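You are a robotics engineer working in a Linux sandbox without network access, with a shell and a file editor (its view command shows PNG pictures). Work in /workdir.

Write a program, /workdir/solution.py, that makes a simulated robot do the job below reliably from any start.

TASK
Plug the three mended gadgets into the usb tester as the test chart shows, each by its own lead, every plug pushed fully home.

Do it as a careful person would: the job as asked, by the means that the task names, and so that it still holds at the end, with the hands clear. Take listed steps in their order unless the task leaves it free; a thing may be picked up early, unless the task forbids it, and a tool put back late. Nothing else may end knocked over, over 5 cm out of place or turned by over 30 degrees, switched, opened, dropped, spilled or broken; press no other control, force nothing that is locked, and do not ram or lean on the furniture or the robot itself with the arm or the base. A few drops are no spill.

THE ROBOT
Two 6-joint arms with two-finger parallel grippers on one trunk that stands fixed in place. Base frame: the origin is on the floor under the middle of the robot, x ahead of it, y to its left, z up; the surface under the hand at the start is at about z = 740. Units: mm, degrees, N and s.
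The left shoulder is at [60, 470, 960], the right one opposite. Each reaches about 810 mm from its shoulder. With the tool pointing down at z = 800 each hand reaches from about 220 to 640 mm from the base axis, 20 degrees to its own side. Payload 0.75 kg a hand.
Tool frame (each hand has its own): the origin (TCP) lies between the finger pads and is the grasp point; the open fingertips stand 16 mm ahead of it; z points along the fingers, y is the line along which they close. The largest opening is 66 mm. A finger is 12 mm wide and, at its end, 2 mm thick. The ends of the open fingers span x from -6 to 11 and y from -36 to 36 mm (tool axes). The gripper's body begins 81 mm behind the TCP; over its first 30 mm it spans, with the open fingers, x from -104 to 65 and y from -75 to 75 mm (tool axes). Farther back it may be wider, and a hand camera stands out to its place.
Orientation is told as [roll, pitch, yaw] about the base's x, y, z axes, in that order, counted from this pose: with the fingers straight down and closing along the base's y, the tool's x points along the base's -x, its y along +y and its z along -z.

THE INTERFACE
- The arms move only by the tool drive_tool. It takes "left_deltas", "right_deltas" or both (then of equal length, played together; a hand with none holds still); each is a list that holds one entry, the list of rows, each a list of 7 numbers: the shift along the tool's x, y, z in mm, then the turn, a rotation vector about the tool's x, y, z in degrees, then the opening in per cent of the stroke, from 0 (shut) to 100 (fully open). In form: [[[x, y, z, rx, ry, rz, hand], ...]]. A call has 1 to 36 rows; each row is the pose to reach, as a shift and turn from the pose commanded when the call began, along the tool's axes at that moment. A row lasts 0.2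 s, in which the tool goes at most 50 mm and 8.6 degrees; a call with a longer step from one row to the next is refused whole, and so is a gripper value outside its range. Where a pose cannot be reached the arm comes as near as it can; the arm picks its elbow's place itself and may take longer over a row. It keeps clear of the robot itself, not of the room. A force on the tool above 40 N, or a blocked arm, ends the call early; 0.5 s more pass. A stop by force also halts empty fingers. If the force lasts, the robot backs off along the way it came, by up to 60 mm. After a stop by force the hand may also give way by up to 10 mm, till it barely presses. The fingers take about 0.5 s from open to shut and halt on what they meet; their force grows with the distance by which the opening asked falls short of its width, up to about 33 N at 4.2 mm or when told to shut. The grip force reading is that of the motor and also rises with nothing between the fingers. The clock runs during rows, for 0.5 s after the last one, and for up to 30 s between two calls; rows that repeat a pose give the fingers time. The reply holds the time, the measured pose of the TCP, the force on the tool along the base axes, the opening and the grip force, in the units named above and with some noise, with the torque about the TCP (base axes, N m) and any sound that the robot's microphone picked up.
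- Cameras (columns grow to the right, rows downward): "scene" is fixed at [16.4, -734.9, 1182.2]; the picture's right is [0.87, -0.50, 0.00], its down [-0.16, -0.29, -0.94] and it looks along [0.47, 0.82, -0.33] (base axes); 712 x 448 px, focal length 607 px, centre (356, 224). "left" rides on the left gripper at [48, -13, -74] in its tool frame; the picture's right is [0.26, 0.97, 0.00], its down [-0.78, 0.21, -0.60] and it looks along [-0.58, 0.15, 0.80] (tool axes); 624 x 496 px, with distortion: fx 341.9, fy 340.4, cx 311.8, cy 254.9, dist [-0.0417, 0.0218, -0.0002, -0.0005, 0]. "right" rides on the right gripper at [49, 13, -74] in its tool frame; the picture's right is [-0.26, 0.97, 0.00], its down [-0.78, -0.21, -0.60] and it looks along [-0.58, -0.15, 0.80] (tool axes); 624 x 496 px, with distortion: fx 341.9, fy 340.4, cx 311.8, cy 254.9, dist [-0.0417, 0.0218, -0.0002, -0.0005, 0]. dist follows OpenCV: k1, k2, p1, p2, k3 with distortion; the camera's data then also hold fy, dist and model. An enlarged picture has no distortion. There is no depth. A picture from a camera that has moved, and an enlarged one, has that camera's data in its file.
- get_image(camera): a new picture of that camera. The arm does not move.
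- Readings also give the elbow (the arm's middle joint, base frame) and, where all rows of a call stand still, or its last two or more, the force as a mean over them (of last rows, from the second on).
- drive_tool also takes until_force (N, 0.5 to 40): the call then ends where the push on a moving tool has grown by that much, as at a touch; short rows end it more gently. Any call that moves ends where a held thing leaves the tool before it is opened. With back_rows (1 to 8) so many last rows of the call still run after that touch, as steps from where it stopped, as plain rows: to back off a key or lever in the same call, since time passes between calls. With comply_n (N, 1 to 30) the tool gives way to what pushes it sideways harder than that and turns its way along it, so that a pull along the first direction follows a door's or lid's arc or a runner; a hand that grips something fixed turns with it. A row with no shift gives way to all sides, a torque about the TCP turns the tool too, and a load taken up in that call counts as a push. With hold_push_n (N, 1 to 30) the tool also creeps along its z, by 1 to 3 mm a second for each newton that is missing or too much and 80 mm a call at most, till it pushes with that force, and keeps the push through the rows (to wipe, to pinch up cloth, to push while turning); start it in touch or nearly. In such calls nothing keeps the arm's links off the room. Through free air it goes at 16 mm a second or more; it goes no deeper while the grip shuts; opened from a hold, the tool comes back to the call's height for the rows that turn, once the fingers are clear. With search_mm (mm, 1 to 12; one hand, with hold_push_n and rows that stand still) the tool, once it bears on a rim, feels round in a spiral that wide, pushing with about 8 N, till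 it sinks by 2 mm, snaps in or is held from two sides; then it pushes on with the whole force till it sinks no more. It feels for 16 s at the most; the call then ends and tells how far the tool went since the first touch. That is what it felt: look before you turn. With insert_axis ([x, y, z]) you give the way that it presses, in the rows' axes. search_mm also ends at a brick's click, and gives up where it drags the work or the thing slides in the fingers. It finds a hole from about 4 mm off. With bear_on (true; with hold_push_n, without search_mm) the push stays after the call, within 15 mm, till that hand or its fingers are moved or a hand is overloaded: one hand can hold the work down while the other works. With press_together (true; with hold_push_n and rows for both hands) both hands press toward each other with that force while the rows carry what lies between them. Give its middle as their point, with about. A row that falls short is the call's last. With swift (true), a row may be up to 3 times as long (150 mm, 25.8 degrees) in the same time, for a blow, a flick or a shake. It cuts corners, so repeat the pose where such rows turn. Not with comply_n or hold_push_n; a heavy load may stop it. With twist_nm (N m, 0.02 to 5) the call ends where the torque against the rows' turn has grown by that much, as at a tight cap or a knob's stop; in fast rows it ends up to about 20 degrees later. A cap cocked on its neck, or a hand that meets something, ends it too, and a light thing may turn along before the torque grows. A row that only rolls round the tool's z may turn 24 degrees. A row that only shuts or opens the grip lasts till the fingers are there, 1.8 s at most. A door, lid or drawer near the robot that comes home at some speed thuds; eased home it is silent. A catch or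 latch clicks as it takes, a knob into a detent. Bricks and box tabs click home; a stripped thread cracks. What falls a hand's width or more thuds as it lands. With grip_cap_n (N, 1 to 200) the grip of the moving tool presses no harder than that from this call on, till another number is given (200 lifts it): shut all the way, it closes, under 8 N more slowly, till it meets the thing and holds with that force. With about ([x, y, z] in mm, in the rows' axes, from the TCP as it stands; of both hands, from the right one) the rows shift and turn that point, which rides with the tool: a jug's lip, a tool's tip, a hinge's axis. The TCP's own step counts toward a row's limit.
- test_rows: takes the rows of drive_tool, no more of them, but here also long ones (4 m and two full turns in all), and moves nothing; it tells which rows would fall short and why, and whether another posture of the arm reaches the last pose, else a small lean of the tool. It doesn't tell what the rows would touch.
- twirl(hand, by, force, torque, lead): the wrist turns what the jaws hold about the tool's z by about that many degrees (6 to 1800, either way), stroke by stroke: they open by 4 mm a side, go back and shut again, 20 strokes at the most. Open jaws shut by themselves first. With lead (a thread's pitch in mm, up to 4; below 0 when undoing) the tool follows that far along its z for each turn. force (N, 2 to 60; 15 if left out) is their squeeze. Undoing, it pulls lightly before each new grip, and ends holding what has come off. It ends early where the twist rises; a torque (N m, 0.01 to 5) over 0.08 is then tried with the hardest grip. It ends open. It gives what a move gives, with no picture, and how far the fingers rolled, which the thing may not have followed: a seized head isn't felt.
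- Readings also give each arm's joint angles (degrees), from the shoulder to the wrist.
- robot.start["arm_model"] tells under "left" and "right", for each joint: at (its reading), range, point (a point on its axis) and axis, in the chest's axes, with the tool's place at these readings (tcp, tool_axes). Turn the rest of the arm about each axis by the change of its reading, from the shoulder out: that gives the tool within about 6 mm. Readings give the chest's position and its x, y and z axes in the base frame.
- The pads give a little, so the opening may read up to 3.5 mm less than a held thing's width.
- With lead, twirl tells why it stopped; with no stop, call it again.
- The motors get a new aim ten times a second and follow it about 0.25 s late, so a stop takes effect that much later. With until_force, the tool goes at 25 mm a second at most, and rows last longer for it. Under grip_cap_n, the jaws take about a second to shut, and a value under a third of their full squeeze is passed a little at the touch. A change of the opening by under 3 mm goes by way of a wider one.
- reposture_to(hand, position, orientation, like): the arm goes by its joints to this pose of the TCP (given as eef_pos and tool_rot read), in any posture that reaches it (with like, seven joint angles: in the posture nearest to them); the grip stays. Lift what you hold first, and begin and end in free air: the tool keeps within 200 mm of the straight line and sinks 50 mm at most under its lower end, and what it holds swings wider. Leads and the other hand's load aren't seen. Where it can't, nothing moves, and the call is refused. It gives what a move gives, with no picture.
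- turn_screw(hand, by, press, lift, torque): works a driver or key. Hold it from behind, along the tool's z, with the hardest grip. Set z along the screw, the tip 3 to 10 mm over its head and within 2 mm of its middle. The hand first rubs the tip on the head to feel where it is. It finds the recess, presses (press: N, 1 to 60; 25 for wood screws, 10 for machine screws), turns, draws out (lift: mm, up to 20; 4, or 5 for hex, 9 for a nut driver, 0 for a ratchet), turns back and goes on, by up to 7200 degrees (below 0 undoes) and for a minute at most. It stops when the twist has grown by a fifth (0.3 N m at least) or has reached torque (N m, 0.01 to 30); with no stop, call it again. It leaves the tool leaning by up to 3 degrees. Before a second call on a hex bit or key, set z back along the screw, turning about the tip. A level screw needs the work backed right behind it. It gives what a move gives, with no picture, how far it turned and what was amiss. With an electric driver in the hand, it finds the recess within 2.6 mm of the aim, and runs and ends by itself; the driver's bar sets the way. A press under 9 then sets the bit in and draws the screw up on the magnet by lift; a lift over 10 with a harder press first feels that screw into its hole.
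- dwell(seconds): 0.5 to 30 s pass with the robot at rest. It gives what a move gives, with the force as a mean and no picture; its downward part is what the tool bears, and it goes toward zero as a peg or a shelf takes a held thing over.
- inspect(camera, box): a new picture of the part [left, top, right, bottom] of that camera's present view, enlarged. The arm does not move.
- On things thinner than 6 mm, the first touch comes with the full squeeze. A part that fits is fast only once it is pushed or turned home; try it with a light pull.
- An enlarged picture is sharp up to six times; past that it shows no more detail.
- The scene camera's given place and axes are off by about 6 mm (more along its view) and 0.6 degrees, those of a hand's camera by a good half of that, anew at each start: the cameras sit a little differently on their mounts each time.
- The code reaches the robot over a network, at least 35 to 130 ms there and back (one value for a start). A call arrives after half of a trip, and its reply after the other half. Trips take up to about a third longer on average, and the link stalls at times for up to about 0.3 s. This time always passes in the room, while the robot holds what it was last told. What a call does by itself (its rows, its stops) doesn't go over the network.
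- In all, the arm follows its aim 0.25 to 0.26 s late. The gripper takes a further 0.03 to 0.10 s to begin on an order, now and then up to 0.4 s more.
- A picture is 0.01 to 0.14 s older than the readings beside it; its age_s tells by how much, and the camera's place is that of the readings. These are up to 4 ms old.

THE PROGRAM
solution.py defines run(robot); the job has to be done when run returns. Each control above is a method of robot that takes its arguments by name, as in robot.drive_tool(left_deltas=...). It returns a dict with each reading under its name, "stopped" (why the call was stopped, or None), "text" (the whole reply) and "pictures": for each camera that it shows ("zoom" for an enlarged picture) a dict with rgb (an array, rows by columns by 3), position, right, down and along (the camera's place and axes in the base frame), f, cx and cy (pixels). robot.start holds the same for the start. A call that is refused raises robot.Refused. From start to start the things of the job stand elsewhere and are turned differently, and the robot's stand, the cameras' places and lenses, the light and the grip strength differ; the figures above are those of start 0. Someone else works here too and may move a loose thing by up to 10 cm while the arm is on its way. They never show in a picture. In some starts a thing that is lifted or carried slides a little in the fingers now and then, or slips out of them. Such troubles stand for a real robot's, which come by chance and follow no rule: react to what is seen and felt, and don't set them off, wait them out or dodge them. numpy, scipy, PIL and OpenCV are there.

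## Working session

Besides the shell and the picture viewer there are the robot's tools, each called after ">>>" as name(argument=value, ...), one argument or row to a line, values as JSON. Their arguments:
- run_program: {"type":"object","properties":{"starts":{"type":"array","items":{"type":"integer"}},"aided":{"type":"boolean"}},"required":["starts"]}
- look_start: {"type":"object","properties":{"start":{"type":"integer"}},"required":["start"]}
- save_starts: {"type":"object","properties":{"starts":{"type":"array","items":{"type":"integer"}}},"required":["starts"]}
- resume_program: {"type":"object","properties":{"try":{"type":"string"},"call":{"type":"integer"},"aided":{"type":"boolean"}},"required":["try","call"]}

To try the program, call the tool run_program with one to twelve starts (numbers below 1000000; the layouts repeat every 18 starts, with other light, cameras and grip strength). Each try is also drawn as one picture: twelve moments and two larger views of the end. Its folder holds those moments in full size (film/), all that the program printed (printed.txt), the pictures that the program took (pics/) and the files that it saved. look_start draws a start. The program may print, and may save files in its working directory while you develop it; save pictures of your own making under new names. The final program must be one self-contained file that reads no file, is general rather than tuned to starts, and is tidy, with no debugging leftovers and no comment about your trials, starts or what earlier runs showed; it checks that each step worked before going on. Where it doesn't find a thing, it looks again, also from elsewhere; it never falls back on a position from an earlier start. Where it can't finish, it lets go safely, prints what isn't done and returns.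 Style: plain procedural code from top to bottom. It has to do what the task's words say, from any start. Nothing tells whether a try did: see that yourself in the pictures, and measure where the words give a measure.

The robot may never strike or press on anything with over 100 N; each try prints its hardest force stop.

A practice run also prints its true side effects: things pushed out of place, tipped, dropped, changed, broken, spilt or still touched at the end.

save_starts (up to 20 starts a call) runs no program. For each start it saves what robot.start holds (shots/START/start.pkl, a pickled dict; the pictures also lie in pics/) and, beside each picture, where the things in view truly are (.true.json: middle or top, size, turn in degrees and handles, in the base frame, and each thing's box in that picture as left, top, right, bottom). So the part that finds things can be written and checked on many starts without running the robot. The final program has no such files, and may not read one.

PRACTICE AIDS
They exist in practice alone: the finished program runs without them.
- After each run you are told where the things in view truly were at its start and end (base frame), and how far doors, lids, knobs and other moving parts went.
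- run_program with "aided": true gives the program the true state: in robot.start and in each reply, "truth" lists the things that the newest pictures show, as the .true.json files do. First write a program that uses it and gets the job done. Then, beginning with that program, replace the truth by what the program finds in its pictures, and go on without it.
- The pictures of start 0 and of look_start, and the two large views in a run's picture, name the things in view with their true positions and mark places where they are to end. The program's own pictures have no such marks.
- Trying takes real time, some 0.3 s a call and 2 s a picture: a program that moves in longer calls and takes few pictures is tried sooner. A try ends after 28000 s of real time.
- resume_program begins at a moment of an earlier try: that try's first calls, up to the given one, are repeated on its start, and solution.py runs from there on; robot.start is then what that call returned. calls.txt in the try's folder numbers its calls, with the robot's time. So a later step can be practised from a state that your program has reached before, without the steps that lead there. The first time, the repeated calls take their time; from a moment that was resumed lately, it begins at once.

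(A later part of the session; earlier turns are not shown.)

```bash
cd /workdir && sed -n 1,420p solution.py
```

```text
"""Plugs the three gadgets into the usb tester.

Lengths are in mm, angles in degrees, poses are 4x4 matrices. The board frame has its origin in the middle of the
work board's top, x toward the devices, y to the left and z up. A plug's frame has x toward its metal tip.
The arms' readings are too coarse for a socket, so each hand is placed by fitting a model of the board to its camera.
"""
import cv2
import numpy as np
from numpy.linalg import inv, norm
from scipy.spatial.transform import Rotation

RANDOM = np.random.default_rng(0)
TABLE_Z, HALF_BOARD, GRID = 740, (169.5, 277.6), 49.6
HANDS, SIDE = ('left', 'right'), {'left': 1, 'right': -1}
BOARD, WOOD, DARK, LIGHT, BLUE, ORANGE, OTHER = range(7)
OUTLINE, RIDGE, STEP = range(3)

# Devices: middle y, half width, depth, height, corner radius, material. All their fronts lie in one plane.
DEVICES = {'tester': (62.05, 84.8, 80, 69.5, 2.5, DARK), 'night light': (228.2, 35.1, 70, 45.9, 4, WOOD),
           'zapper': (-104.9, 39, 80, 62, 10, LIGHT), 'battery': (-225.9, 37.4, 80, 51.5, 4, BLUE)}
FRONT, SOCKET_Z = 55, 33.5
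# Sockets: device, y, kind of plug.
SOCKETS = {'port A': ('tester', 114.3, 'usb'), 'port B': ('tester', 62.05, 'usb'), 'port C': ('tester', 9.8, 'usb'),
           'night light': ('night light', 228.2, 'small'), 'zapper': ('zapper', -104.9, 'round'),
           'battery': ('battery', -225.9, 'small')}
HOLES = {'usb': (6.6, 2.78), 'small': (4.76, 1.71), 'round': (3.2, 3.2)}
# Plugs: the body's width and height; the metal tip's length, width and height, and its length up to its chamfer.
PLUGS = {'usb': (16, 11, 9, 12, 4.5, 7), 'small': (13, 10, 6, 8.3, 2.5, 5.3), 'round': (12, 12, 10, 5.5, 5.5, 7.6)}
HALF_BODY, CORNER, SLEEVE = 14, 2.05, (3.57, 2.57, 10)
# The opening round a plug, its height when carried, the wrist's reach, a device's play in its cleats, the push (N).
OPEN, CARRY_Z, LONGEST_REACH, PLAY, HARDEST_PUSH = 34, 62, 590, 1.25, 33
COLOURS = {'black': DARK, 'orange': ORANGE, 'white': LIGHT}
# The test chart: each lead's colour, its gadget and its port.
CHART = {'black': ('zapper', 'port B'), 'orange': ('battery', 'port C'), 'white': ('night light', 'port A')}
ENDS = [(colour, socket) for colour, sockets in CHART.items() for socket in sockets]


# ---------------------------------------------------------------- geometry

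def pose(rotation=np.eye(3), position=(0, 0, 0)):
    T = np.eye(4)
    T[:3, :3], T[:3, 3] = rotation, position
    return T


def shift(x=0, y=0, z=0):
    return pose(position=(x, y, z))


def turn(roll=0, pitch=0, yaw=0):
    return pose(Rotation.from_euler('xyz', [roll, pitch, yaw], degrees=True).as_matrix())


def twist(d):
    return pose(Rotation.from_rotvec(d[3:], degrees=True).as_matrix(), d[:3])


def untwist(T):
    return np.r_[T[:3, 3], Rotation.from_matrix(T[:3, :3]).as_rotvec(degrees=True)]


def difference(A, B):
    """The shift and the turn that lead from B to A, along the axes that both are given in."""
    return np.r_[A[:3, 3] - B[:3, 3], untwist(A @ inv(B))[3:]]


def apply(T, points):
    return np.asarray(points, float) @ T[:3, :3].T + T[:3, 3]


def unit(a):
    return a / np.maximum(norm(a, axis=-1, keepdims=True), 1e-9)


def heading(T):
    return np.degrees(np.arctan2(T[1, 0], T[0, 0]))


DOWN = turn(pitch=180)


# ---------------------------------------------------------------- pictures

def make_view(picture):
    """A picture without distortion, with its camera's pose as read and maps of what its pixels may show."""
    rgb, f = picture['rgb'], picture['f']
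    centre = np.array([picture['cx'], picture['cy']]) - 0.5
    if 'dist' in picture:
        lens, plain = (np.array([[f, 0, centre[0]], [0, fy, centre[1]], [0, 0, 1]]) for fy in (picture['fy'], f))
        maps = cv2.initUndistortRectifyMap(lens, np.array(picture['dist'], float), None, plain, rgb.shape[1::-1],
                                           cv2.CV_32FC1)
        rgb = cv2.remap(rgb, *maps, cv2.INTER_CUBIC, borderMode=cv2.BORDER_REPLICATE)
    rgb = rgb.astype(np.float32)
    axes = Rotation.from_matrix(np.c_[picture['right'], picture['down'], picture['along']]).as_matrix()
    return {'rgb': rgb, 'f': f, 'centre': centre, 'camera': pose(axes, picture['position']),
            'log': cv2.GaussianBlur(np.log(rgb + 12), (0, 0), 0.7), 'materials': materials(rgb),
            'free': np.ones(rgb.shape[:2], np.float32)}


def project(view, points):
    return view['centre'] + view['f'] * points[..., :2] / np.maximum(points[..., 2:], 1)


def rays(view, pixels):
    return np.c_[(pixels - view['centre']) / view['f'], np.ones(len(pixels))]


def sample(image, pixels, border=cv2.BORDER_CONSTANT):
    shape = pixels.shape[:-1]
    grid = pixels.astype(np.float32).reshape(-1, shape[-1], 2)
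    return cv2.remap(image, grid, None, cv2.INTER_LINEAR, borderMode=border).reshape(shape + image.shape[2:])


def ramp(x, low, high):
    return np.clip((x - low) / (high - low), 0, 1)


def materials(rgb):
    """How well each pixel fits each material. The brown board sets the colour balance and the brightness."""
    soft = cv2.GaussianBlur(rgb, (0, 0), 1)
    log = np.log(soft + 4)
    red, yellow, light = log[..., 0] - log[..., 1], log[..., 1] - log[..., 2], soft.mean(2) / 90
    brown = (red > 0.25) & (red < 0.62) & (yellow > 0) & (yellow < 0.35) & (light > 0.35)
    if brown.sum() > 500:
        red, yellow = red - np.median(red[brown]) + 0.43, yellow - np.median(yellow[brown]) + 0.16
        light = light / np.median(light[brown])

    def near(red0, yellow0, red_spread, yellow_spread):
        return np.exp(-((red - red0) / red_spread) ** 4 - ((yellow - yellow0) / yellow_spread) ** 4)

    lit = ramp(light, 0.35, 0.5)
    board = near(0.43, 0.15, 0.17, 0.17) * lit
    dark = ramp(light, 1.2, 0.85) * ramp(abs(red), 0.35, 0.25) * ramp(yellow, 0.35, 0.25)
    return np.dstack([board, near(0.24, 0.52, 0.2, 0.25) * lit, dark, near(0, 0.03, 0.17, 0.2) * ramp(light, 0.9, 1.2),
                      ramp(red, -0.2, -0.35), ramp(red, 0.3, 0.42) * ramp(yellow, 0.32, 0.44) * lit,
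                      (1 - board) / 2]).astype(np.float32)


# ---------------------------------------------------------------- models
# An edge is a table with a row for each point on it: the point, the step to the next one, two normals, a radius, the
# kind and the material. An OUTLINE is a rounded corner between the faces with those normals and shows where it is
# the silhouette. A RIDGE is a thin light line and a STEP a rise in brightness along the second normal, both in a
# face with the first normal.

def line(start, end, normal, second, kind, material, radius=0, pitch=1.0):
    start, span = np.array(start, float), np.subtract(end, start)
    count = max(2, int(norm(span) / pitch))
    part = (np.arange(count) + 0.5) / count
    return np.c_[start + np.outer(part, span), np.tile(np.r_[span / count, normal, second], (count, 1)),
                 np.interp(part, [0, 1], np.broadcast_to(radius, 2)), np.tile([kind, material], (count, 1))]


def block(low, high, radius, material, axes=(0, 1, 2), pitch=1.0):
    """The outlines of a rounded block that run along the given axes."""
    core, axis, edges = np.array([np.add(low, radius), np.subtract(high, radius)]), np.eye(3), []
    for k in axes:
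        i, j = (k + 1) % 3, (k + 2) % 3
        for a, b in np.ndindex(2, 2):
            corner = core[a, i] * axis[i] + core[b, j] * axis[j]
            edges.append(line(corner + core[0, k] * axis[k], corner + core[1, k] * axis[k], (2 * a - 1) * axis[i],
                              (2 * b - 1) * axis[j], OUTLINE, material, radius, pitch))
    return np.vstack(edges)


def hole_edges(kind):
    """The rim of a socket, in the frame of a plug whose tip touches it."""
    width, height = HOLES[kind]
    if kind == 'round':
        outward = [np.array([0, np.cos(a), np.sin(a)]) for a in np.arange(16) * np.pi / 8]
        sides = [(n * width, np.cross(n, [0.5, 0, 0]), n) for n in outward]
    else:
        sides = [((0, 0, s * height), (0, width - 0.7, 0), (0, 0, s)) for s in (-1, 1)]
        sides += [((0, s * width, 0), (0, 0, height - 0.7), (0, s, 0)) for s in (-1, 1)]
    return np.vstack([line(np.subtract(middle, half), np.add(middle, half), (-1, 0, 0), n, STEP, DARK, pitch=0.3)
                      for middle, half, n in sides])


def placed(edges, T):
    edges = edges.copy()
    edges[:, :12] = (edges[:, :12].reshape(-1, 4, 3) @ T[:3, :3].T).reshape(-1, 12)
    edges[:, :3] += T[:3, 3]
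    return edges


def board_model():
    """The board with its grid, its cleats and its devices: edges and solid blocks."""
    (a, b), up, blocks = HALF_BOARD, (0, 0, 1), []
    edges = [line((x, -b, 0), (x, b, 0), up, (1, 0, 0), RIDGE, BOARD, 0.3) for x in np.arange(-3, 4) * GRID - 5.9]
    edges += [line((-a, y, 0), (a, y, 0), up, (0, 1, 0), RIDGE, BOARD, 0.3) for y in np.arange(-5, 6) * GRID + 5]
    for start, end, (x, y) in (((-a, -b, 0), (-a, b, 0), (-0.02, 0)), ((-a, b, 0), (a, b, 0), (0, 0.02)),
                               ((-a, -b, 0), (a, -b, 0), (0, -0.02))):
        edges.append(line(start, end, (x, y, 1), (x, y, -1), OUTLINE, BOARD))
    for y, half, depth, height, radius, material in DEVICES.values():
        middle = FRONT + depth / 2
        blocks += [((FRONT, y - half, -radius), (FRONT + depth, y + half, height), radius, material),
                   ((FRONT - 8.6, y - 22.1, 0), (FRONT - 1.25, y + 22.1, 12), 1, WOOD),
                   ((middle - 22, y - half - 8.6, 0), (middle + 22, y - half - 1.25, 12), 1, WOOD),
                   ((middle - 22, y + half + 1.25, 0), (middle + 22, y + half + 8.6, 12), 1, WOOD)]
    edges += [block(*solid, axes=(2,) if solid[3] == LIGHT else (0, 1, 2)) for solid in blocks]
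    edges += [placed(hole_edges(kind), shift(FRONT, y, SOCKET_Z)) for _, y, kind in SOCKETS.values()]
    blocks += [((-a, -b, -12), (a, b, 0), 0, BOARD), ((55, -145, 90), (135, -65, 105), 0, LIGHT),
               ((66, 204, 50), (114, 252, 105), 0, LIGHT)]
    low, high, _, material = (np.array(column) for column in zip(*blocks))
    return {'edges': np.vstack(edges), 'low': low + 0.5, 'high': high - 0.5, 'material': material}


def plug_model(kind, material):
    """A plug's body, its sleeve and its metal tip: for each the points whose hull it is, and its material."""
    width, height, _, tip_width, tip_height, length = PLUGS[kind]
    about, up = np.meshgrid(np.radians(np.arange(0.1, 360, 10)), np.radians(np.arange(-89.9, 91, 15)))
    ball = np.c_[np.sin(up.ravel()), (np.cos(up) * np.cos(about)).ravel(), (np.cos(up) * np.sin(about)).ravel()]
    ring = np.c_[np.zeros(36), np.cos(about[0]), np.sin(about[0])]
    body = np.sign(ball) * (np.array([HALF_BODY, width / 2, height / 2]) - CORNER) + CORNER * ball
    sleeve = np.vstack([ring * SLEEVE[0] - [HALF_BODY, 0, 0], ring * SLEEVE[1] - [HALF_BODY + SLEEVE[2], 0, 0]])
    section = (ring if kind == 'round' else np.sign(ring)) * [0, tip_width / 2, tip_height / 2]
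    tip = np.vstack([section + [HALF_BODY, 0, 0], section + [HALF_BODY + length, 0, 0]])
    return {'parts': [(sleeve, material), (body, material), (tip, OTHER)]}


def finger_model(hand, gap):
    """The edges of the two fingertips in the tool frame."""
    edges = []
    corners = ([(12.2, 12.5, -10), (7.1, 0.2, 16.4), (-3.3, -0.1, 16.4), (-8.2, 0.9, -10)],
               [(12.3, 11.4, -10), (6.9, 0.3, 16.2), (-3.4, 0.2, 16.2), (-8.2, -0.1, -10)])
    for side, finger in zip((-SIDE[hand], SIDE[hand]), corners):
        outer, near, far, inner = (np.array(finger) + [0, gap / 2, 0]) * [1, side, 1]
        edges += [line(near + (outer - near) * 0.08, outer, (1, 0, -1), (0.3, side, 0.6), STEP, DARK),
                  line(0.8 * near + 0.2 * far, 0.2 * near + 0.8 * far, (0, -side, 0), (0, 0, 1), STEP, DARK, pitch=0.6),
                  line(far + (inner - far) * 0.08, inner, (0, -side, 0), (-1, 0, 0), STEP, DARK)]
    return {'edges': np.vstack(edges)}


def finger_mask(view, mount, gap, grow):
    """1 where the fingers don't hide the view."""
    free = np.ones(view['rgb'].shape[:2], np.uint8)
    parts = ([(7, 0, 16), (-3.4, 0, 16), (7, 1, 16), (-3.4, 1, 16), (18, 0, -42), (18, 24, -42), (-17, 0, -55),
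              (-17, 20, -55)],
             [(18, 0, -42), (18, 22, -42), (29, 0, -54), (29, 22, -54), (26, 0, -64), (26, 22, -64), (-17, 0, -55),
              (-17, 22, -55)])
    for side in (-1, 1):
        for part in parts:
            pixels = project(view, apply(inv(mount), (np.array(part) + [0, gap / 2, 0]) * [1, side, 1]))
            cv2.fillConvexPoly(free, cv2.convexHull(np.rint(pixels).astype(np.int32)), 0)
    return cv2.erode(free, np.ones((2 * grow + 1, 2 * grow + 1), np.uint8)).astype(np.float32)


WORK = board_model()


# ---------------------------------------------------------------- fitting a model to a picture

def cast(model, eye, directions):
    """How far each ray goes till it meets a block, and that block's number."""
    directions = np.where(abs(directions) < 1e-9, 1e-9, directions)[:, None]
    a, b = (model['low'] - eye) / directions, (model['high'] - eye) / directions
    near, far = np.minimum(a, b).max(2), np.maximum(a, b).min(2)
    distance = np.where((near < far) & (near > 0), near, np.inf)
    return distance.min(1), distance.argmin(1)


def search(score, spread, count, rounds):
    """The offset with the best score, by drawing offsets again and again round the best ones so far."""
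    mean, shape = np.zeros(len(spread)), np.diag(spread)
    for k in range(rounds):
        offsets = mean + RANDOM.standard_normal((count * (4 if k == 0 else 1), len(spread))) @ shape.T
        offsets[0] = mean
        best = offsets[np.argsort(-score(offsets))[:count // 10]]
        step, mean = best.mean(0) - mean, best.mean(0)
        shape = np.linalg.cholesky(1.2 * np.cov(best.T) + np.diag(0.03 * spread) ** 2 + 0.3 * np.outer(step, step))
    return mean


def moved(offsets, points):
    """The points as each of the offsets (a shift and a rotation vector) would move them."""
    rotations = Rotation.from_rotvec(offsets[:, 3:], degrees=True).as_matrix()
    return points @ rotations.transpose(0, 2, 1) + offsets[:, None, :3]


def visible_edges(view, model, X, spacing):
    """Edge points in view, about spacing pixels apart: the points, their pixels, outward normals there, their rows."""
    edges, eye = model['edges'], inv(X)[:3, 3]
    points, step, first, second = (edges[:, k:k + 3] for k in (0, 3, 6, 9))
    outline = edges[:, 13] == OUTLINE
    outward = unit(np.cross(step, points - eye))
    outward *= np.where((outward * (second + first * outline[:, None])).sum(1) < 0, -1, 1)[:, None]
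    facing = [(unit(eye - points) * normal).sum(1) for normal in (first, second)]
    shown = np.where(outline, facing[0] * facing[1] <= 0, facing[0] > 0.1)
    points = points + outward * (edges[:, 12] * outline)[:, None]
    pixels = project(view, apply(X, points))
    shown &= (apply(X, points)[:, 2] > 20) & (pixels > 3).all(1) & (pixels + 4 < view['free'].shape[::-1]).all(1)
    rows = np.flatnonzero(shown)
    along = project(view, apply(X, points[rows] + step[rows])) - pixels[rows]
    keep = np.diff(np.cumsum(np.minimum(norm(along, axis=1), spacing)) // spacing, prepend=0) > 0
    if 'low' in model:
        sight = points[rows[keep]] - eye
        keep[keep] = cast(model, eye, unit(sight))[0] > norm(sight, axis=1) - 0.5
    rows, normals = rows[keep], unit(along[keep])[:, ::-1] * [1, -1]
    ahead = project(view, apply(X, points[rows] + outward[rows])) - pixels[rows]
    return points[rows], pixels[rows], normals * np.sign((ahead * normals).sum(1))[:, None], edges[rows, 12:]


def visible_outlines(view, model, X, spacing):
    """The same for a model made of convex parts, each of which hides those listed after it."""
    found, hulls = [], []
    for corners, material in model['parts']:
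        hull = cv2.convexHull(project(view, apply(X, corners)).astype(np.float32), returnPoints=False)[:, 0]
        corners = corners[np.r_[hull, hull[0]]]
        outline = project(view, apply(X, corners))
        way = np.r_[0, np.cumsum(norm(np.diff(outline, axis=0), axis=1))]
        outward, places = unit(np.diff(outline, axis=0))[:, ::-1] * [1, -1], np.arange(0.1, way[-1], spacing)
        points = np.array([np.interp(places, way, column) for column in corners.T]).T
        pixels, normals = project(view, apply(X, points)), outward[np.searchsorted(way, places) - 1]
        shown = (pixels > 3).all(1) & (pixels + 4 < view['free'].shape[::-1]).all(1)
        for other, sides in hulls:
            shown &= ((pixels[:, None] - other) * sides).sum(2).max(1) > 2
        hulls.append((outline[:-1], outward))
        found.append(np.c_[points, pixels, normals, np.tile([0, OUTLINE, material], (len(points), 1))][shown])
    return np.split(np.vstack(found), [3, 5, 7], axis=1)


def saturate(x, half):
    return np.maximum(x, 0) ** 2 / (np.maximum(x, 0) ** 2 + half ** 2)


def edge_candidates(view, model, X, reach, spacing):
    """For each edge point in view the four places within reach along its normal that look most like it."""
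    points, pixels, normals, traits = (visible_outlines if 'parts' in model else visible_edges)(view, model, X, spacing)
    if len(points) < 6:
        return None
    kind, material, row, pad = traits[:, 1:2], traits[:, 2:].astype(int), np.arange(len(points))[:, None], 8
    steps = np.arange(-reach - pad, reach + pad + 1)
    path = pixels[:, None] + steps[:, None] * normals[:, None]
    aside = (normals[:, ::-1] * [1, -1] * np.where(kind == RIDGE, 0.3, 0.12) * spacing)[:, None]
    colour = sum(sample(view['log'], path + k * aside, cv2.BORDER_REPLICATE) for k in range(-2, 3)) / 5
    fits = sample(view['materials'], path)[row, np.arange(len(steps)), material]
    free, light = sample(view['free'], path) > 0.99, colour.mean(2)

    def at(profile, offset):
        return profile[row, np.arange(pad, len(steps) - pad) + offset]

    slope = at(colour, 1) - at(colour, -1)
    side = np.clip(np.rint(traits[:, 0] * view['f'] / apply(X, points)[:, 2] + 1.8), 2, pad).astype(int)[:, None]
    strength = np.select([kind == OUTLINE, kind == RIDGE],
                         [norm(slope, axis=2), at(light, 0) - (at(light, -side) + at(light, side)) / 2], slope.mean(2))
    ridge = at(light, 0) - np.maximum(at(light, -side), at(light, side))
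    on_board = np.minimum(at(fits, -side), at(fits, side)) * np.minimum(at(fits, -pad), at(fits, pad))
    worth = np.select([kind == OUTLINE, kind == RIDGE],
                      [saturate(strength, 0.12) * (0.15 + 0.85 * at(fits, -3)) * (1 - 0.6 * at(fits, 3)),
                       saturate(ridge, 0.008) * (1 - saturate(ridge, 0.15)) * on_board], saturate(strength, 0.1))
    free = at(free, -3) & at(free, 3)
    before, peak, after = strength[:, :-2], strength[:, 1:-1], strength[:, 2:]
    worth = (worth * free)[:, 1:-1] * ((peak > before) & (peak >= after))
    offsets = steps[pad + 1:-pad - 1] + 0.5 * (before - after) / np.minimum(before - 2 * peak + after, -1e-9)
    best = np.argsort(-worth, axis=1)[:, :4]
    worth, offsets = worth[row, best], np.where(worth[row, best] > 0, offsets[row, best], 0)
    use = free[:, reach] | (worth[:, 0] > 0.1)
    return (points[use], pixels[use], normals[use], offsets[use], worth[use]) if use.sum() >= 6 else None


def fit(view, model, guess, spread, pivot=None, reaches=(30, 8, 4), spacing=8, noise=1.5):
    """Moves a model (its pose in the camera's frame) till its edges lie on the picture's.

    It shifts along and turns about the pivot's axes, by about spread at most. Gives the pose, the share of the edge
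    points that were found and their count.
    """
    spread, pivot = np.array(spread, float), guess if pivot is None else pivot
    result = {'pose': guess, 'share': 0, 'count': 0}
    for reach in reaches:
        X = result['pose']
        found = edge_candidates(view, model, X, reach, spacing)
        if found is None:
            break
        points, pixels, normals, offsets, worth = found
        nudged = apply(pivot, moved(np.eye(6) * 0.01, apply(inv(pivot) @ X, points)))
        slopes = ((project(view, nudged) - pixels) * normals).sum(2).T / 0.01
        so_far, step, width = untwist(inv(pivot) @ X @ inv(guess) @ pivot), np.zeros(6), max(1, reach / 8)

        def score(steps):
            miss = ((steps @ slopes.T)[..., None] - offsets).astype(np.float32) / width
            return (worth / (1 + miss * miss)).max(2).sum(1) - noise * (((steps + so_far) / spread) ** 2).sum(1) / 2

        if reach > 10:
            step = search(score, spread, 200, 8)
        for tolerance in np.geomspace(width, 0.7, 8):
            miss = offsets - (slopes @ step)[:, None]
            weight = worth * np.exp(-0.5 * (miss / tolerance) ** 2)
            weight /= (weight.sum(1, keepdims=True) + 0.25) * noise ** 2
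            certainty = slopes.T @ (slopes * weight.sum(1)[:, None]) + np.diag(spread ** -2)
            step = step + np.linalg.solve(certainty, slopes.T @ (weight * miss).sum(1) - (step + so_far) / spread ** 2)
        hits = (worth * (abs(offsets - (slopes @ step)[:, None]) < 1.3)).max(1)
        result = {'pose': pivot @ twist(step) @ inv(pivot) @ X, 'share': hits.mean(), 'count': hits.sum()}
    return result


# ---------------------------------------------------------------- arms

JOINTS, WRIST = [0, 1, 3, 4, 5, 6], 200
# How far a joint stays behind its command: the middle and the half width of its friction.
SAG, FRICTION = np.array([0, -0.5, 0.35, 0, 0, 0]), np.array([0.2, 0.8, 0.5, 0.2, 0.1, 0.25])
# An arm's errors are those of its six joint readings and six of the board's pose: how large they may be at first, and
# how much they may change from one look to the next.
ERRORS = np.array([1, 0.4, 0.4, 3, 2, 2.5, 7, 7, 1, 0.15, 0.15, 0.4])
DRIFT = np.array([0.02, 0.02, 0.02, 0.02, 0.02, 0.02, 1, 1, 0.6, 0.1, 0.1, 0.1])
ARMS, WORLD = {}, {}


class Trouble(Exception):
    """A step didn't work."""


def forward(hand, angles):
    """The tool's pose at these joint angles, and how it changes with each of them."""
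    arm, T, axes = ARMS[hand], np.eye(4), []
    for point, axis, angle in zip(arm['points'], arm['axes'], angles - arm['zero']):
        axes.append((apply(T, point), T[:3, :3] @ axis))
        rotation = Rotation.from_rotvec(axis * angle, degrees=True).as_matrix()
        T = T @ pose(rotation, point - rotation @ point)
    T = T @ arm['tool']
    return T, np.array([np.r_[np.radians(np.cross(axis, T[:3, 3] - point)), axis] for point, axis in axes]).T
```

```bash
cd /workdir && sed -n 420,840p solution.py
```

```text
def inverse(hand, goal, angles, steps=40, damping=0.02):
    """The joint angles for a pose, from those given on. They come as near as the joints' ranges allow."""
    weight = np.array([1, 1, 1, 4, 4, 4])
    for _ in range(steps):
        T, slopes = forward(hand, angles)
        slopes = slopes * weight[:, None]
        step = np.linalg.solve(slopes.T @ slopes + damping * np.eye(6), slopes.T @ (difference(goal, T) * weight))
        before, angles = angles, np.clip(angles + step / max(1, abs(step).max() / 20), *ARMS[hand]['range'])
        if abs(angles - before).max() < 0.002:
            break
    return angles


def read_pose(reading, hand):
    return pose(position=reading[hand + '_eef_pos']) @ turn(*reading[hand + '_tool_rot']) @ DOWN


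def take_reading(reading):
    for hand, arm in ARMS.items():
        arm['angles'] = inverse(hand, read_pose(reading, hand), np.array(reading[hand + '_joint angles'])[JOINTS])
        arm['gap'] = reading[hand + '_finger_gap']


def set_up_arms(start):
    chest = pose(np.array(start['chest axes']).T, start['chest position'])
    for hand in HANDS:
        model = start['arm_model'][hand]
        tool = pose(Rotation.from_matrix(np.array(model['tool_axes']).T).as_matrix(), model['tcp'])
        mount = inv(read_pose(start, hand)) @ make_view(start['pictures'][hand])['camera']
        ARMS[hand] = {'points': apply(chest, model['point'])[JOINTS], 'zero': np.array(model['at'])[JOINTS],
                      'axes': unit(np.array(model['axis'])[JOINTS] @ chest[:3, :3].T), 'tool': chest @ tool,
                      'range': np.array(model['range'])[JOINTS].T, 'command': read_pose(start, hand), 'opening': 66,
                      'mount': mount, 'given mount': mount, 'mount share': 0}
    take_reading(start)


def tool_at(hand, angles, errors):
    return inv(WORLD['board'] @ twist(errors[6:])) @ forward(hand, angles + errors[:6])[0]


def where(hand):
    """The tool's pose in the board frame: the readings, corrected by what the hand's camera has seen."""
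    return tool_at(hand, ARMS[hand]['angles'], ARMS[hand]['errors'])


def correct(hand, seen):
    """Changes an arm's errors, by a Kalman step, so that they put the tool where it was seen."""
    arm = ARMS[hand]
    errors, doubt = arm['errors'], arm['doubt'] + np.diag(DRIFT ** 2)
    for _ in range(2):
        T = tool_at(hand, arm['angles'], errors)
        slopes = np.array([difference(tool_at(hand, arm['angles'], errors + d), T) for d in np.eye(12) / 100]).T * 100
        gain = doubt @ slopes.T @ inv(slopes @ doubt @ slopes.T + 0.0005 * np.eye(6))
        errors = arm['errors'] + gain @ (difference(seen, T) + slopes @ (errors - arm['errors']))
    arm.update(errors=errors, doubt=doubt - gain @ slopes @ doubt, seen=True)


def angles_for(hand, goal, near):
    """What the joints have to read for the tool to be at this pose in the board frame."""
    joints, board = np.split(ARMS[hand]['errors'], 2)
    return inverse(hand, WORLD['board'] @ twist(board) @ goal, near + joints) - joints


def wrist_distance(hand, goal):
    return norm(apply(WORLD['board'] @ goal, [0, 0, -WRIST]) - ARMS[hand]['points'][1])


def drive(robot, hand, commands, opening=None, speed=35, rest=0):
    """Commands the tool through these poses (base frame) in straight lines. Gives the last reading.

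    It also listens: a plug snaps as it latches in its socket and pops as it comes loose.
    """
    arm, path = ARMS[hand], [ARMS[hand]['command']]
    arm['opening'] = arm['opening'] if opening is None else opening
    for goal in commands:
        begin = path[-1]
        way = untwist(inv(begin) @ goal)
        count = int(max(norm(way[:3]) / speed, norm(way[3:]) / min(8, speed / 3))) + 1
        path += [begin @ twist(way * (k + 1) / count) for k in range(count)]
    path = path[1:] + [path[-1]] * rest
    for first in range(0, len(path), 36):
        part = path[first:first + 36]
        rows = [untwist(inv(arm['command']) @ T).tolist() + [min(100.0, arm['opening'] / 0.66)] for T in part]
        reading = robot.drive_tool(**{hand + '_deltas': [rows]})
        take_reading(reading)
        heard = str(reading.get('heard'))
        WORLD['snapped'] |= 'snap' in heard
        WORLD['latched'] += heard.count('snap') - heard.count('pop')
        arm['command'] = read_pose(reading, hand) if reading['stopped'] else part[-1]
        if reading['stopped']:
            raise Trouble(f"the {hand} arm was {reading['stopped']}")
    return reading


def move(robot, hand, goals, opening=None, speed=35, rest=0):
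    """Moves the tool through these poses (board frame), commanding each joint beyond its goal by its friction."""
    arm, commands = ARMS[hand], []
    angles = arm['angles']
    for goal in goals:
        before, angles = angles, angles_for(hand, goal, angles)
        ahead = SAG + FRICTION * np.clip((angles - before) / 0.2, -1, 1)
        commands += [forward(hand, before + ahead)[0], forward(hand, angles + ahead)[0]]
    reading = drive(robot, hand, commands, opening, speed, rest)
    miss = difference(where(hand), goals[-1])
    if norm(miss[:3]) > 15 or norm(miss[3:]) > 5:
        arm['command'] = forward(hand, arm['angles'] + ahead)[0]
    return reading


def approach(robot, hand, goal, run_up, bias, speed):
    """Moves to a pose from run_up away, aiming off by a bias. Coming the same way, the joints stick the same way."""
    aim = goal.copy()
    aim[:3, :3], aim[:3, 3] = twist(bias)[:3, :3] @ goal[:3, :3], goal[:3, 3] + bias[:3]
    return move(robot, hand, [shift(*run_up) @ aim, aim], speed=speed, rest=3)


def grip(robot, hand, opening):
    return drive(robot, hand, [], opening, rest=4)


def relax(robot, hand):
    """Takes the load off an arm that presses on something."""
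    drive(robot, hand, [forward(hand, ARMS[hand]['angles'] + SAG)[0]], speed=6, rest=1)


# ---------------------------------------------------------------- finding the board

def on_plane(view, camera, pixels, height):
    """Where these pixels' rays meet a level plane, for a camera with this pose."""
    directions = rays(view, pixels) @ camera[:3, :3].T
    return camera[:3, 3] + directions * (height - camera[2, 3]) / np.minimum(directions[:, 2:], -1e-3)


def match_colours(view, X, spread, pivot):
    """Moves the board (its pose in the camera's frame) in the pivot's axes till its parts lie on their colours."""
    size, camera = np.array(view['free'].shape[::-1]), inv(X)
    pixels = RANDOM.uniform(-80, size + 80, (4000, 2))
    directions = rays(view, pixels) @ camera[:3, :3].T
    distance, hit = cast(WORK, camera[:3, 3], directions)
    solid = np.isfinite(distance)
    points, material = on_plane(view, camera, pixels, -12), np.where(solid, WORK['material'][hit], OTHER)
    points[solid] = camera[:3, 3] + directions[solid] * distance[solid, None]
    near = solid | ((abs(points[:, 0] + 55) < 175) & (abs(points[:, 1]) < 340))
    points, material = apply(inv(pivot) @ X, points[near]), material[near]
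    weight = (np.bincount(material, minlength=7)[material] + 30.0) ** -0.5
    maps = view['materials'] - 0.4
    maps[..., OTHER] = 2 * view['materials'][..., OTHER] - 0.4
    maps = np.pad(cv2.GaussianBlur(maps * view['free'][..., None], (0, 0), 4), ((1, 1), (1, 1), (0, 0)))

    def score(offsets):
        spots = np.clip(np.rint(project(view, apply(pivot, moved(offsets, points)))).astype(int) + 1, 0, size + 1)
        return maps[spots[..., 1], spots[..., 0], material] @ weight / weight.sum() \
            - 0.002 * ((offsets / spread) ** 2).sum(1)

    return pivot @ twist(search(score, np.array(spread, float), 200, 9)) @ inv(pivot) @ X


def board_from_afar(view):
    """The board's pose in the base frame, with nothing known of it before; or None."""
    pixels = np.argwhere(view['materials'][..., BOARD] > 0.7)[:, ::-1]
    points = on_plane(view, view['camera'], pixels, TABLE_Z + 12)
    points = points[(abs(points[:, 0] - 450) < 350) & (abs(points[:, 1]) < 600)]
    if len(points) < 500:
        return None
    guess, best = inv(view['camera']) @ pose(position=np.median(points, 0) + [60, 0, 0]), {'count': -1}
    for attempt in range(4):
        X = match_colours(view, guess, [50, 70, 3, 0.3, 0.3, 4 + 4 * attempt], guess)
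        X = match_colours(view, X, [15, 15, 3, 0.3, 0.3, 2], X)
        found = fit(view, WORK, X, [10, 10, 5, 0.6, 0.6, 1.5], reaches=(16, 8, 4), spacing=5)
        best = max(best, found, key=lambda f: f['count'])
        if best['share'] > 0.3:
            break
    T = view['camera'] @ best['pose']
    return pose(position=[*T[:2, 3], TABLE_Z + 12]) @ turn(yaw=heading(T)) if best['share'] > 0.2 else None


def hand_view(hand, picture):
    """A hand camera's view with the fingers masked. Takes over the arm's pose that came with the picture."""
    arm, view = ARMS[hand], make_view(picture)
    view['free'] = finger_mask(view, arm['mount'], arm['gap'], 8 if arm['mount share'] else 25)
    arm['angles'] = inverse(hand, view['camera'] @ inv(arm['given mount']), arm['angles'])
    return view


def locate_hand(hand, view, doubt=1):
    """Fits the board to a hand camera's view and corrects that arm's readings by it. Tells whether it fitted.

    The grid repeats itself, so a fit counts for less the farther it puts the tool from where it was thought to be.
    """
    arm, thought = ARMS[hand], where(hand)
    guess, wrist = inv(thought @ arm['mount']), inv(arm['mount']) @ shift(z=-WRIST)
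    spread, far = np.array([2, 2, 2, 0.8, 0.8, 0.8]), doubt * (25 if arm['seen'] else 60)

    def jump(found):
        return norm(difference(inv(arm['mount'] @ found['pose']), thought)[:3]) / far

    best = fit(view, WORK, guess, spread * 1.5, wrist, (32, 12, 4))
    for attempt in range(5):
        if best['share'] > 0.42 and jump(best) < 0.6 and (attempt > 1 or arm['seen']):
            break
        X = guess if attempt % 2 else match_colours(view, guess, spread * [6, 6, 4, 3, 3, 3] * doubt, wrist)
        best = max(best, fit(view, WORK, X, spread * 3, wrist, (60, 24, 8, 4)),
                   key=lambda found: found['count'] / (1 + jump(found) ** 2))
    if best['share'] < 0.22 or best['count'] < 40 or jump(best) > 1:
        return False
    view['board'] = best['pose']
    correct(hand, inv(arm['mount'] @ best['pose']))
    return True


def take_picture(robot, camera):
    return robot.get_image(camera=camera)['pictures'][camera]


def find_board(picture):
    """Finds the board in a picture taken from afar. Tells whether it lies elsewhere than known so far."""
    found = board_from_afar(make_view(picture))
    if found is None or 'board' in WORLD and norm(difference(found, WORLD['board']) * [1, 1, 1, 5, 5, 5]) < 20:
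        return False
    WORLD['board'] = found
    for arm in ARMS.values():
        arm.update(errors=np.zeros(12), doubt=np.diag(ERRORS ** 2), seen=False)
    return True


def look(robot, hand):
    """A view from the hand's camera with the board's pose in it."""
    for doubt in (1, 3, 1):
        view = hand_view(hand, take_picture(robot, hand))
        if locate_hand(hand, view, doubt):
            return view
        if doubt > 1 and not find_board(take_picture(robot, 'scene')):
            break
    raise Trouble(f"the {hand} camera doesn't make out the board")


def look_closely(robot, hand, view, points):
    """An enlarged view of the part of a hand camera's view round these points (board frame)."""
    arm, size = ARMS[hand], np.array(view['free'].shape[::-1])
    pixels = project(view, apply(view['board'], points))
    half = size / 2 * np.clip(((np.ptp(pixels, axis=0) + 40) / size).max(), 1 / 3, 1)
    middle = np.clip((pixels.min(0) + pixels.max(0)) / 2, half, size - half)
    box = np.r_[middle - half, middle + half].astype(int).tolist()
    close = make_view(robot.inspect(camera=hand, box=box)['pictures']['zoom'])
    before = where(hand)
    arm['angles'] = inverse(hand, close['camera'] @ inv(arm['given mount']), arm['angles'])
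    close['board'] = inv(where(hand) @ inv(before) @ inv(view['board']))
    return close


def calibrate_mount(hand, view):
    """Finds where the camera sits on the hand from the open fingertips, if they stand out clearly."""
    arm, whole = ARMS[hand], dict(view, free=np.ones_like(view['free']))
    found = max((fit(whole, finger_model(hand, arm['gap']), inv(arm['given mount']), [3, 3, 3, 0.02, 0.02, 0.02],
                     reaches=(40, 12, 4), spacing=3) for _ in range(3)), key=lambda f: f['count'])
    if found['share'] > max(0.55, arm['mount share']):
        arm['mount'], arm['mount share'] = inv(found['pose']), found['share']
        view['free'] = finger_mask(view, arm['mount'], arm['gap'], 8)
        locate_hand(hand, view)


# ---------------------------------------------------------------- finding the plugs

def colour_map(view, colour):
    """How well each pixel fits a lead's colour; 0 on the fingers and on the devices."""
    clear = view['free'].copy()
    for low, high, material in zip(WORK['low'], WORK['high'], WORK['material']):
        corners = apply(view['board'], [np.where(k, high + 1.5, low - 1.5) for k in np.ndindex(2, 2, 2)])
        if material not in (BOARD, WOOD) and corners[:, 2].min() > 5:
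            cv2.fillConvexPoly(clear, cv2.convexHull(np.rint(project(view, corners)).astype(np.int32)), 0)
    return view['materials'][..., COLOURS[colour]] * clear


def shape_scores(view, colours, kind, poses):
    """For plugs with these poses (board frame): how well the colour fills body and lead and ends beside them."""
    width, height, tip = PLUGS[kind][:3]
    y, z = width / 2, height / 2 - 1
    body = [(a, b, c) for a in (-12, -4, 4, 12) for b in (1.5 - y, 0, y - 1.5) for c in (-z, z)]
    lead = [(a, 0, -1) for a in (-17, -21, -25, -29, -33)]
    side = [(-19, 6.5), (-10, y + 1.7), (-3, y + 1.7), (3, y + 1.7), (10, y + 1.7), (16.5, y - 0.5), (tip + 18, 2)]
    beside = [(a, s * b, c) for c in (-z, z) for s in (-1, 1) for a, b in side]
    points = np.array(body + lead + beside) @ poses[:, :3, :3].transpose(0, 2, 1) + poses[:, None, :3, 3]
    inside, behind, outside = np.split(sample(colours, project(view, apply(view['board'], points))),
                                       [len(body), len(body) + len(lead)], axis=1)
    outside = outside.reshape(len(poses), 2, 2, len(side)).min(1).mean(2).max(1)
    return 0.75 * inside.mean(1) + 0.25 * behind.mean(1) - 0.75 * outside


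def best_plug(view, colour, colours, kind, poses):
    """Of plugs with these poses the one that the view shows best, fitted to its edges: a score and the pose."""
    scores = shape_scores(view, colours, kind, poses)
    if scores.max() < 0.3:
        return 0, None
    found = fit(view, plug_model(kind, COLOURS[colour]), view['board'] @ poses[scores.argmax()],
                [3, 2, 0.3, 0.7, 0.7, 6], reaches=(14, 4), spacing=3)
    P = inv(view['board']) @ found['pose']
    return (shape_scores(view, colours, kind, P[None])[0] + found['share']) / 2, P


def lying(kind, x, y, yaw):
    return shift(x, y, PLUGS[kind][1] / 2) @ turn(yaw=yaw)


def around(P, distances, angles):
    """The poses that lie these distances along and across P and are turned by these angles."""
    places = np.array([P @ shift(x, y) for x in distances for y in distances])
    return (places[:, None] @ [turn(yaw=angle) for angle in angles]).reshape(-1, 4, 4)


def plugs_in_view(view, colour, kinds):
    """The plugs of this colour that lie in the view: for each a score, its kind and its pose, the best first."""
    colours = colour_map(view, colour)
    x, y = np.mgrid[-175:52, -280:281]
    ground = apply(view['board'], np.dstack([x, y, np.full(x.shape, 5.5)]))
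    mask = (sample(colours, project(view, ground)) > 0.45) & (ground[..., 2] > 20) & (norm(ground, axis=2) < 420)
    mask = cv2.morphologyEx(mask.astype(np.uint8), cv2.MORPH_CLOSE, np.ones((3, 3)))
    wide = cv2.morphologyEx(mask, cv2.MORPH_OPEN, cv2.getStructuringElement(cv2.MORPH_ELLIPSE, (33, 33)))
    mask[(cv2.dilate(wide, np.ones((7, 7))) > 0) | (x < -HALF_BOARD[0]) | (abs(y) > HALF_BOARD[1])] = 0
    thickness = cv2.GaussianBlur(cv2.distanceTransform(np.pad(mask, 1), cv2.DIST_L2, 5)[1:-1, 1:-1], (0, 0), 1.5)
    found = []
    for _ in range(10):
        spot = np.unravel_index(thickness.argmax(), thickness.shape)
        if thickness[spot] < 3:
            break
        thickness[np.hypot(x - x[spot], y - y[spot]) < 16] = 0
        for kind in kinds:
            poses = around(lying(kind, x[spot], y[spot], 0), range(-6, 7, 3), range(0, 360, 10))
            score, P = best_plug(view, colour, colours, kind, poses)
            if score > 0.45:
                found.append((score, kind, P))
    found.sort(key=lambda plug: -plug[0])
    return [plug for k, plug in enumerate(found) if all(norm(plug[2][:2, 3] - P[:2, 3]) > 16 for _, _, P in found[:k])]


def held_plug(view, close, hand, colour, kind, held):
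    """The pose of the plug between the fingers in the tool frame, from its last known one; None if it isn't there."""
    camera, wide = inv(ARMS[hand]['mount']), [4, 0.8, 4, 0.5, 8, 0.7]
    whole, model = dict(view, free=np.ones_like(view['free'])), plug_model(kind, OTHER)
    rough = fit(whole, plug_model(kind, COLOURS[colour]), camera @ held, wide, reaches=(40, 12, 4), spacing=3)['pose']
    tries = [(camera @ held, [1.5, 0.6, 1.5, 0.5, 3, 0.7], 30), (camera @ held, wide, 70),
             (rough, [2, 0.6, 2, 0.5, 4, 0.7], 40)]
    found = max((fit(close, model, X, spread, reaches=(reach, 14, 5), spacing=5) for X, spread, reach in tries),
                key=lambda f: f['count'])
    return inv(camera) @ found['pose'] if found['share'] > 0.17 else None


def socket_in_view(close, socket):
    """The pose of an empty socket's mouth (board frame), or None. Its device has some play between the cleats."""
    mouth, hole = seat(socket) @ shift(HALF_BODY), {'edges': hole_edges(SOCKETS[socket][2])}
    found = max((fit(close, hole, close['board'] @ mouth, [1.2, 1.2, 0.2, 0.1, 0.1, 0.1], reaches=(reach, 12, 4),
                     spacing=3) for reach in (20, 40)), key=lambda f: f['count'])
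    return shift(*(inv(close['board']) @ found['pose'])[:3, 3]) if found['share'] > 0.6 else None


def plug_in_socket(view, colour, socket):
    """The pose of a plug of this colour that sticks in the socket, however deep; or None."""
    kind, colours = SOCKETS[socket][2], view['materials'][..., COLOURS[colour]] * view['free']
    poses = np.array([seat(socket) @ shift(HALF_BODY, y) @ turn(0, pitch, yaw) @ shift(x - HALF_BODY)
                      for x in range(2 - PLUGS[kind][2], 3) for y in (-1, 0, 1) for pitch in (0, -6)
                      for yaw in range(-8, 9, 4)])
    score, P = best_plug(view, colour, colours, kind, poses)
    return P if score > 0.45 else None


# ---------------------------------------------------------------- choosing a grasp

def grasp_on(kind, pitch, backward=False):
    """The tool's pose in the plug's frame: fingers on the body's sides, leaning back, their ends just off the board."""
    cos, sin = np.cos(np.radians(pitch)), np.sin(np.radians(pitch))
    place = shift(5.5 - 3.3 * cos - 16.4 * sin, 0, 1.5 + 16.4 * cos + max(7.1 * sin, -3.3 * sin) - PLUGS[kind][1] / 2)
    return turn(yaw=180 * backward) @ place @ turn(pitch=-pitch) @ DOWN


def seat(socket):
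    """The pose of a plug that is fully home."""
    return shift(FRONT - HALF_BODY, SOCKETS[socket][1], SOCKET_Z)


def hand_is_clear(T, gap, room):
    """Whether fingers, gripper body and camera stay off the devices and their cleats at this tool pose."""
    y = gap / 2
    finger = [(x, y + out * k, z) for x, out, z in ((7, 2, 16), (-3, 2, 16), (12, 12, -10), (-8, 12, -10),
                                                    (18, 20, -35), (-14, 20, -35), (29, 42, -60), (-18, 42, -60))
              for k in (0, 1)]
    body = [(x, y, -81) for x in (-104, -70, -35, 0, 35, 65) for y in (0, 25, 50, 75)] + [(82, 30, -66), (82, 0, -66)]
    points = apply(T, np.vstack([finger + body, np.array(finger + body) * [1, -1, 1]]))[:, None]
    inside = ((points > WORK['low'] - room) & (points < WORK['high'] + room)).all(2)
    return not inside[:, WORK['material'] != BOARD].any()


def strain(hand, T, gap, room=4):
    """How awkward a tool pose is for an arm: 0 if it is easy, infinite if it can't be taken."""
    arm, distance = ARMS[hand], wrist_distance(hand, T)
    if distance > LONGEST_REACH + 8 - 2 * room or not hand_is_clear(T, gap, room):
        return np.inf
    angles = angles_for(hand, T, angles_for(hand, pose(position=T[:3, 3] + [-80, 0, 50]) @ DOWN, arm['zero']))
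    miss = difference(tool_at(hand, angles, arm['errors']), T)
    if norm(miss) > 1 or (angles < arm['range'][0] + room).any() or (angles > arm['range'][1] - room).any():
        return np.inf
    return max(0, distance - 545) / 10 + max(0, 20 - angles[4]) / 5


def direct_grasp(socket, P):
    """The hand and the grasp with which a plug that lies at P goes straight into its socket, or None."""
    kind, best = SOCKETS[socket][2], (np.inf, None)
    for hand in HANDS:
        for pitch in (30, 35, 25, 40, 20):
            G = grasp_on(kind, pitch)
            cost = abs(pitch - 30) / 6 + strain(hand, seat(socket) @ G, PLUGS[kind][0])
            if cost < best[0]:
                best = min(best, (cost + strain(hand, P @ G, OPEN) / 2, (hand, G)), key=lambda option: option[0])
    return best[1]


def socket_grasp(socket):
    """The hand and the grasp for a plug that sticks in its socket."""
    grasp = direct_grasp(socket, seat(socket))
    if grasp is None:
        raise Trouble(f'no hand reaches {socket}')
```

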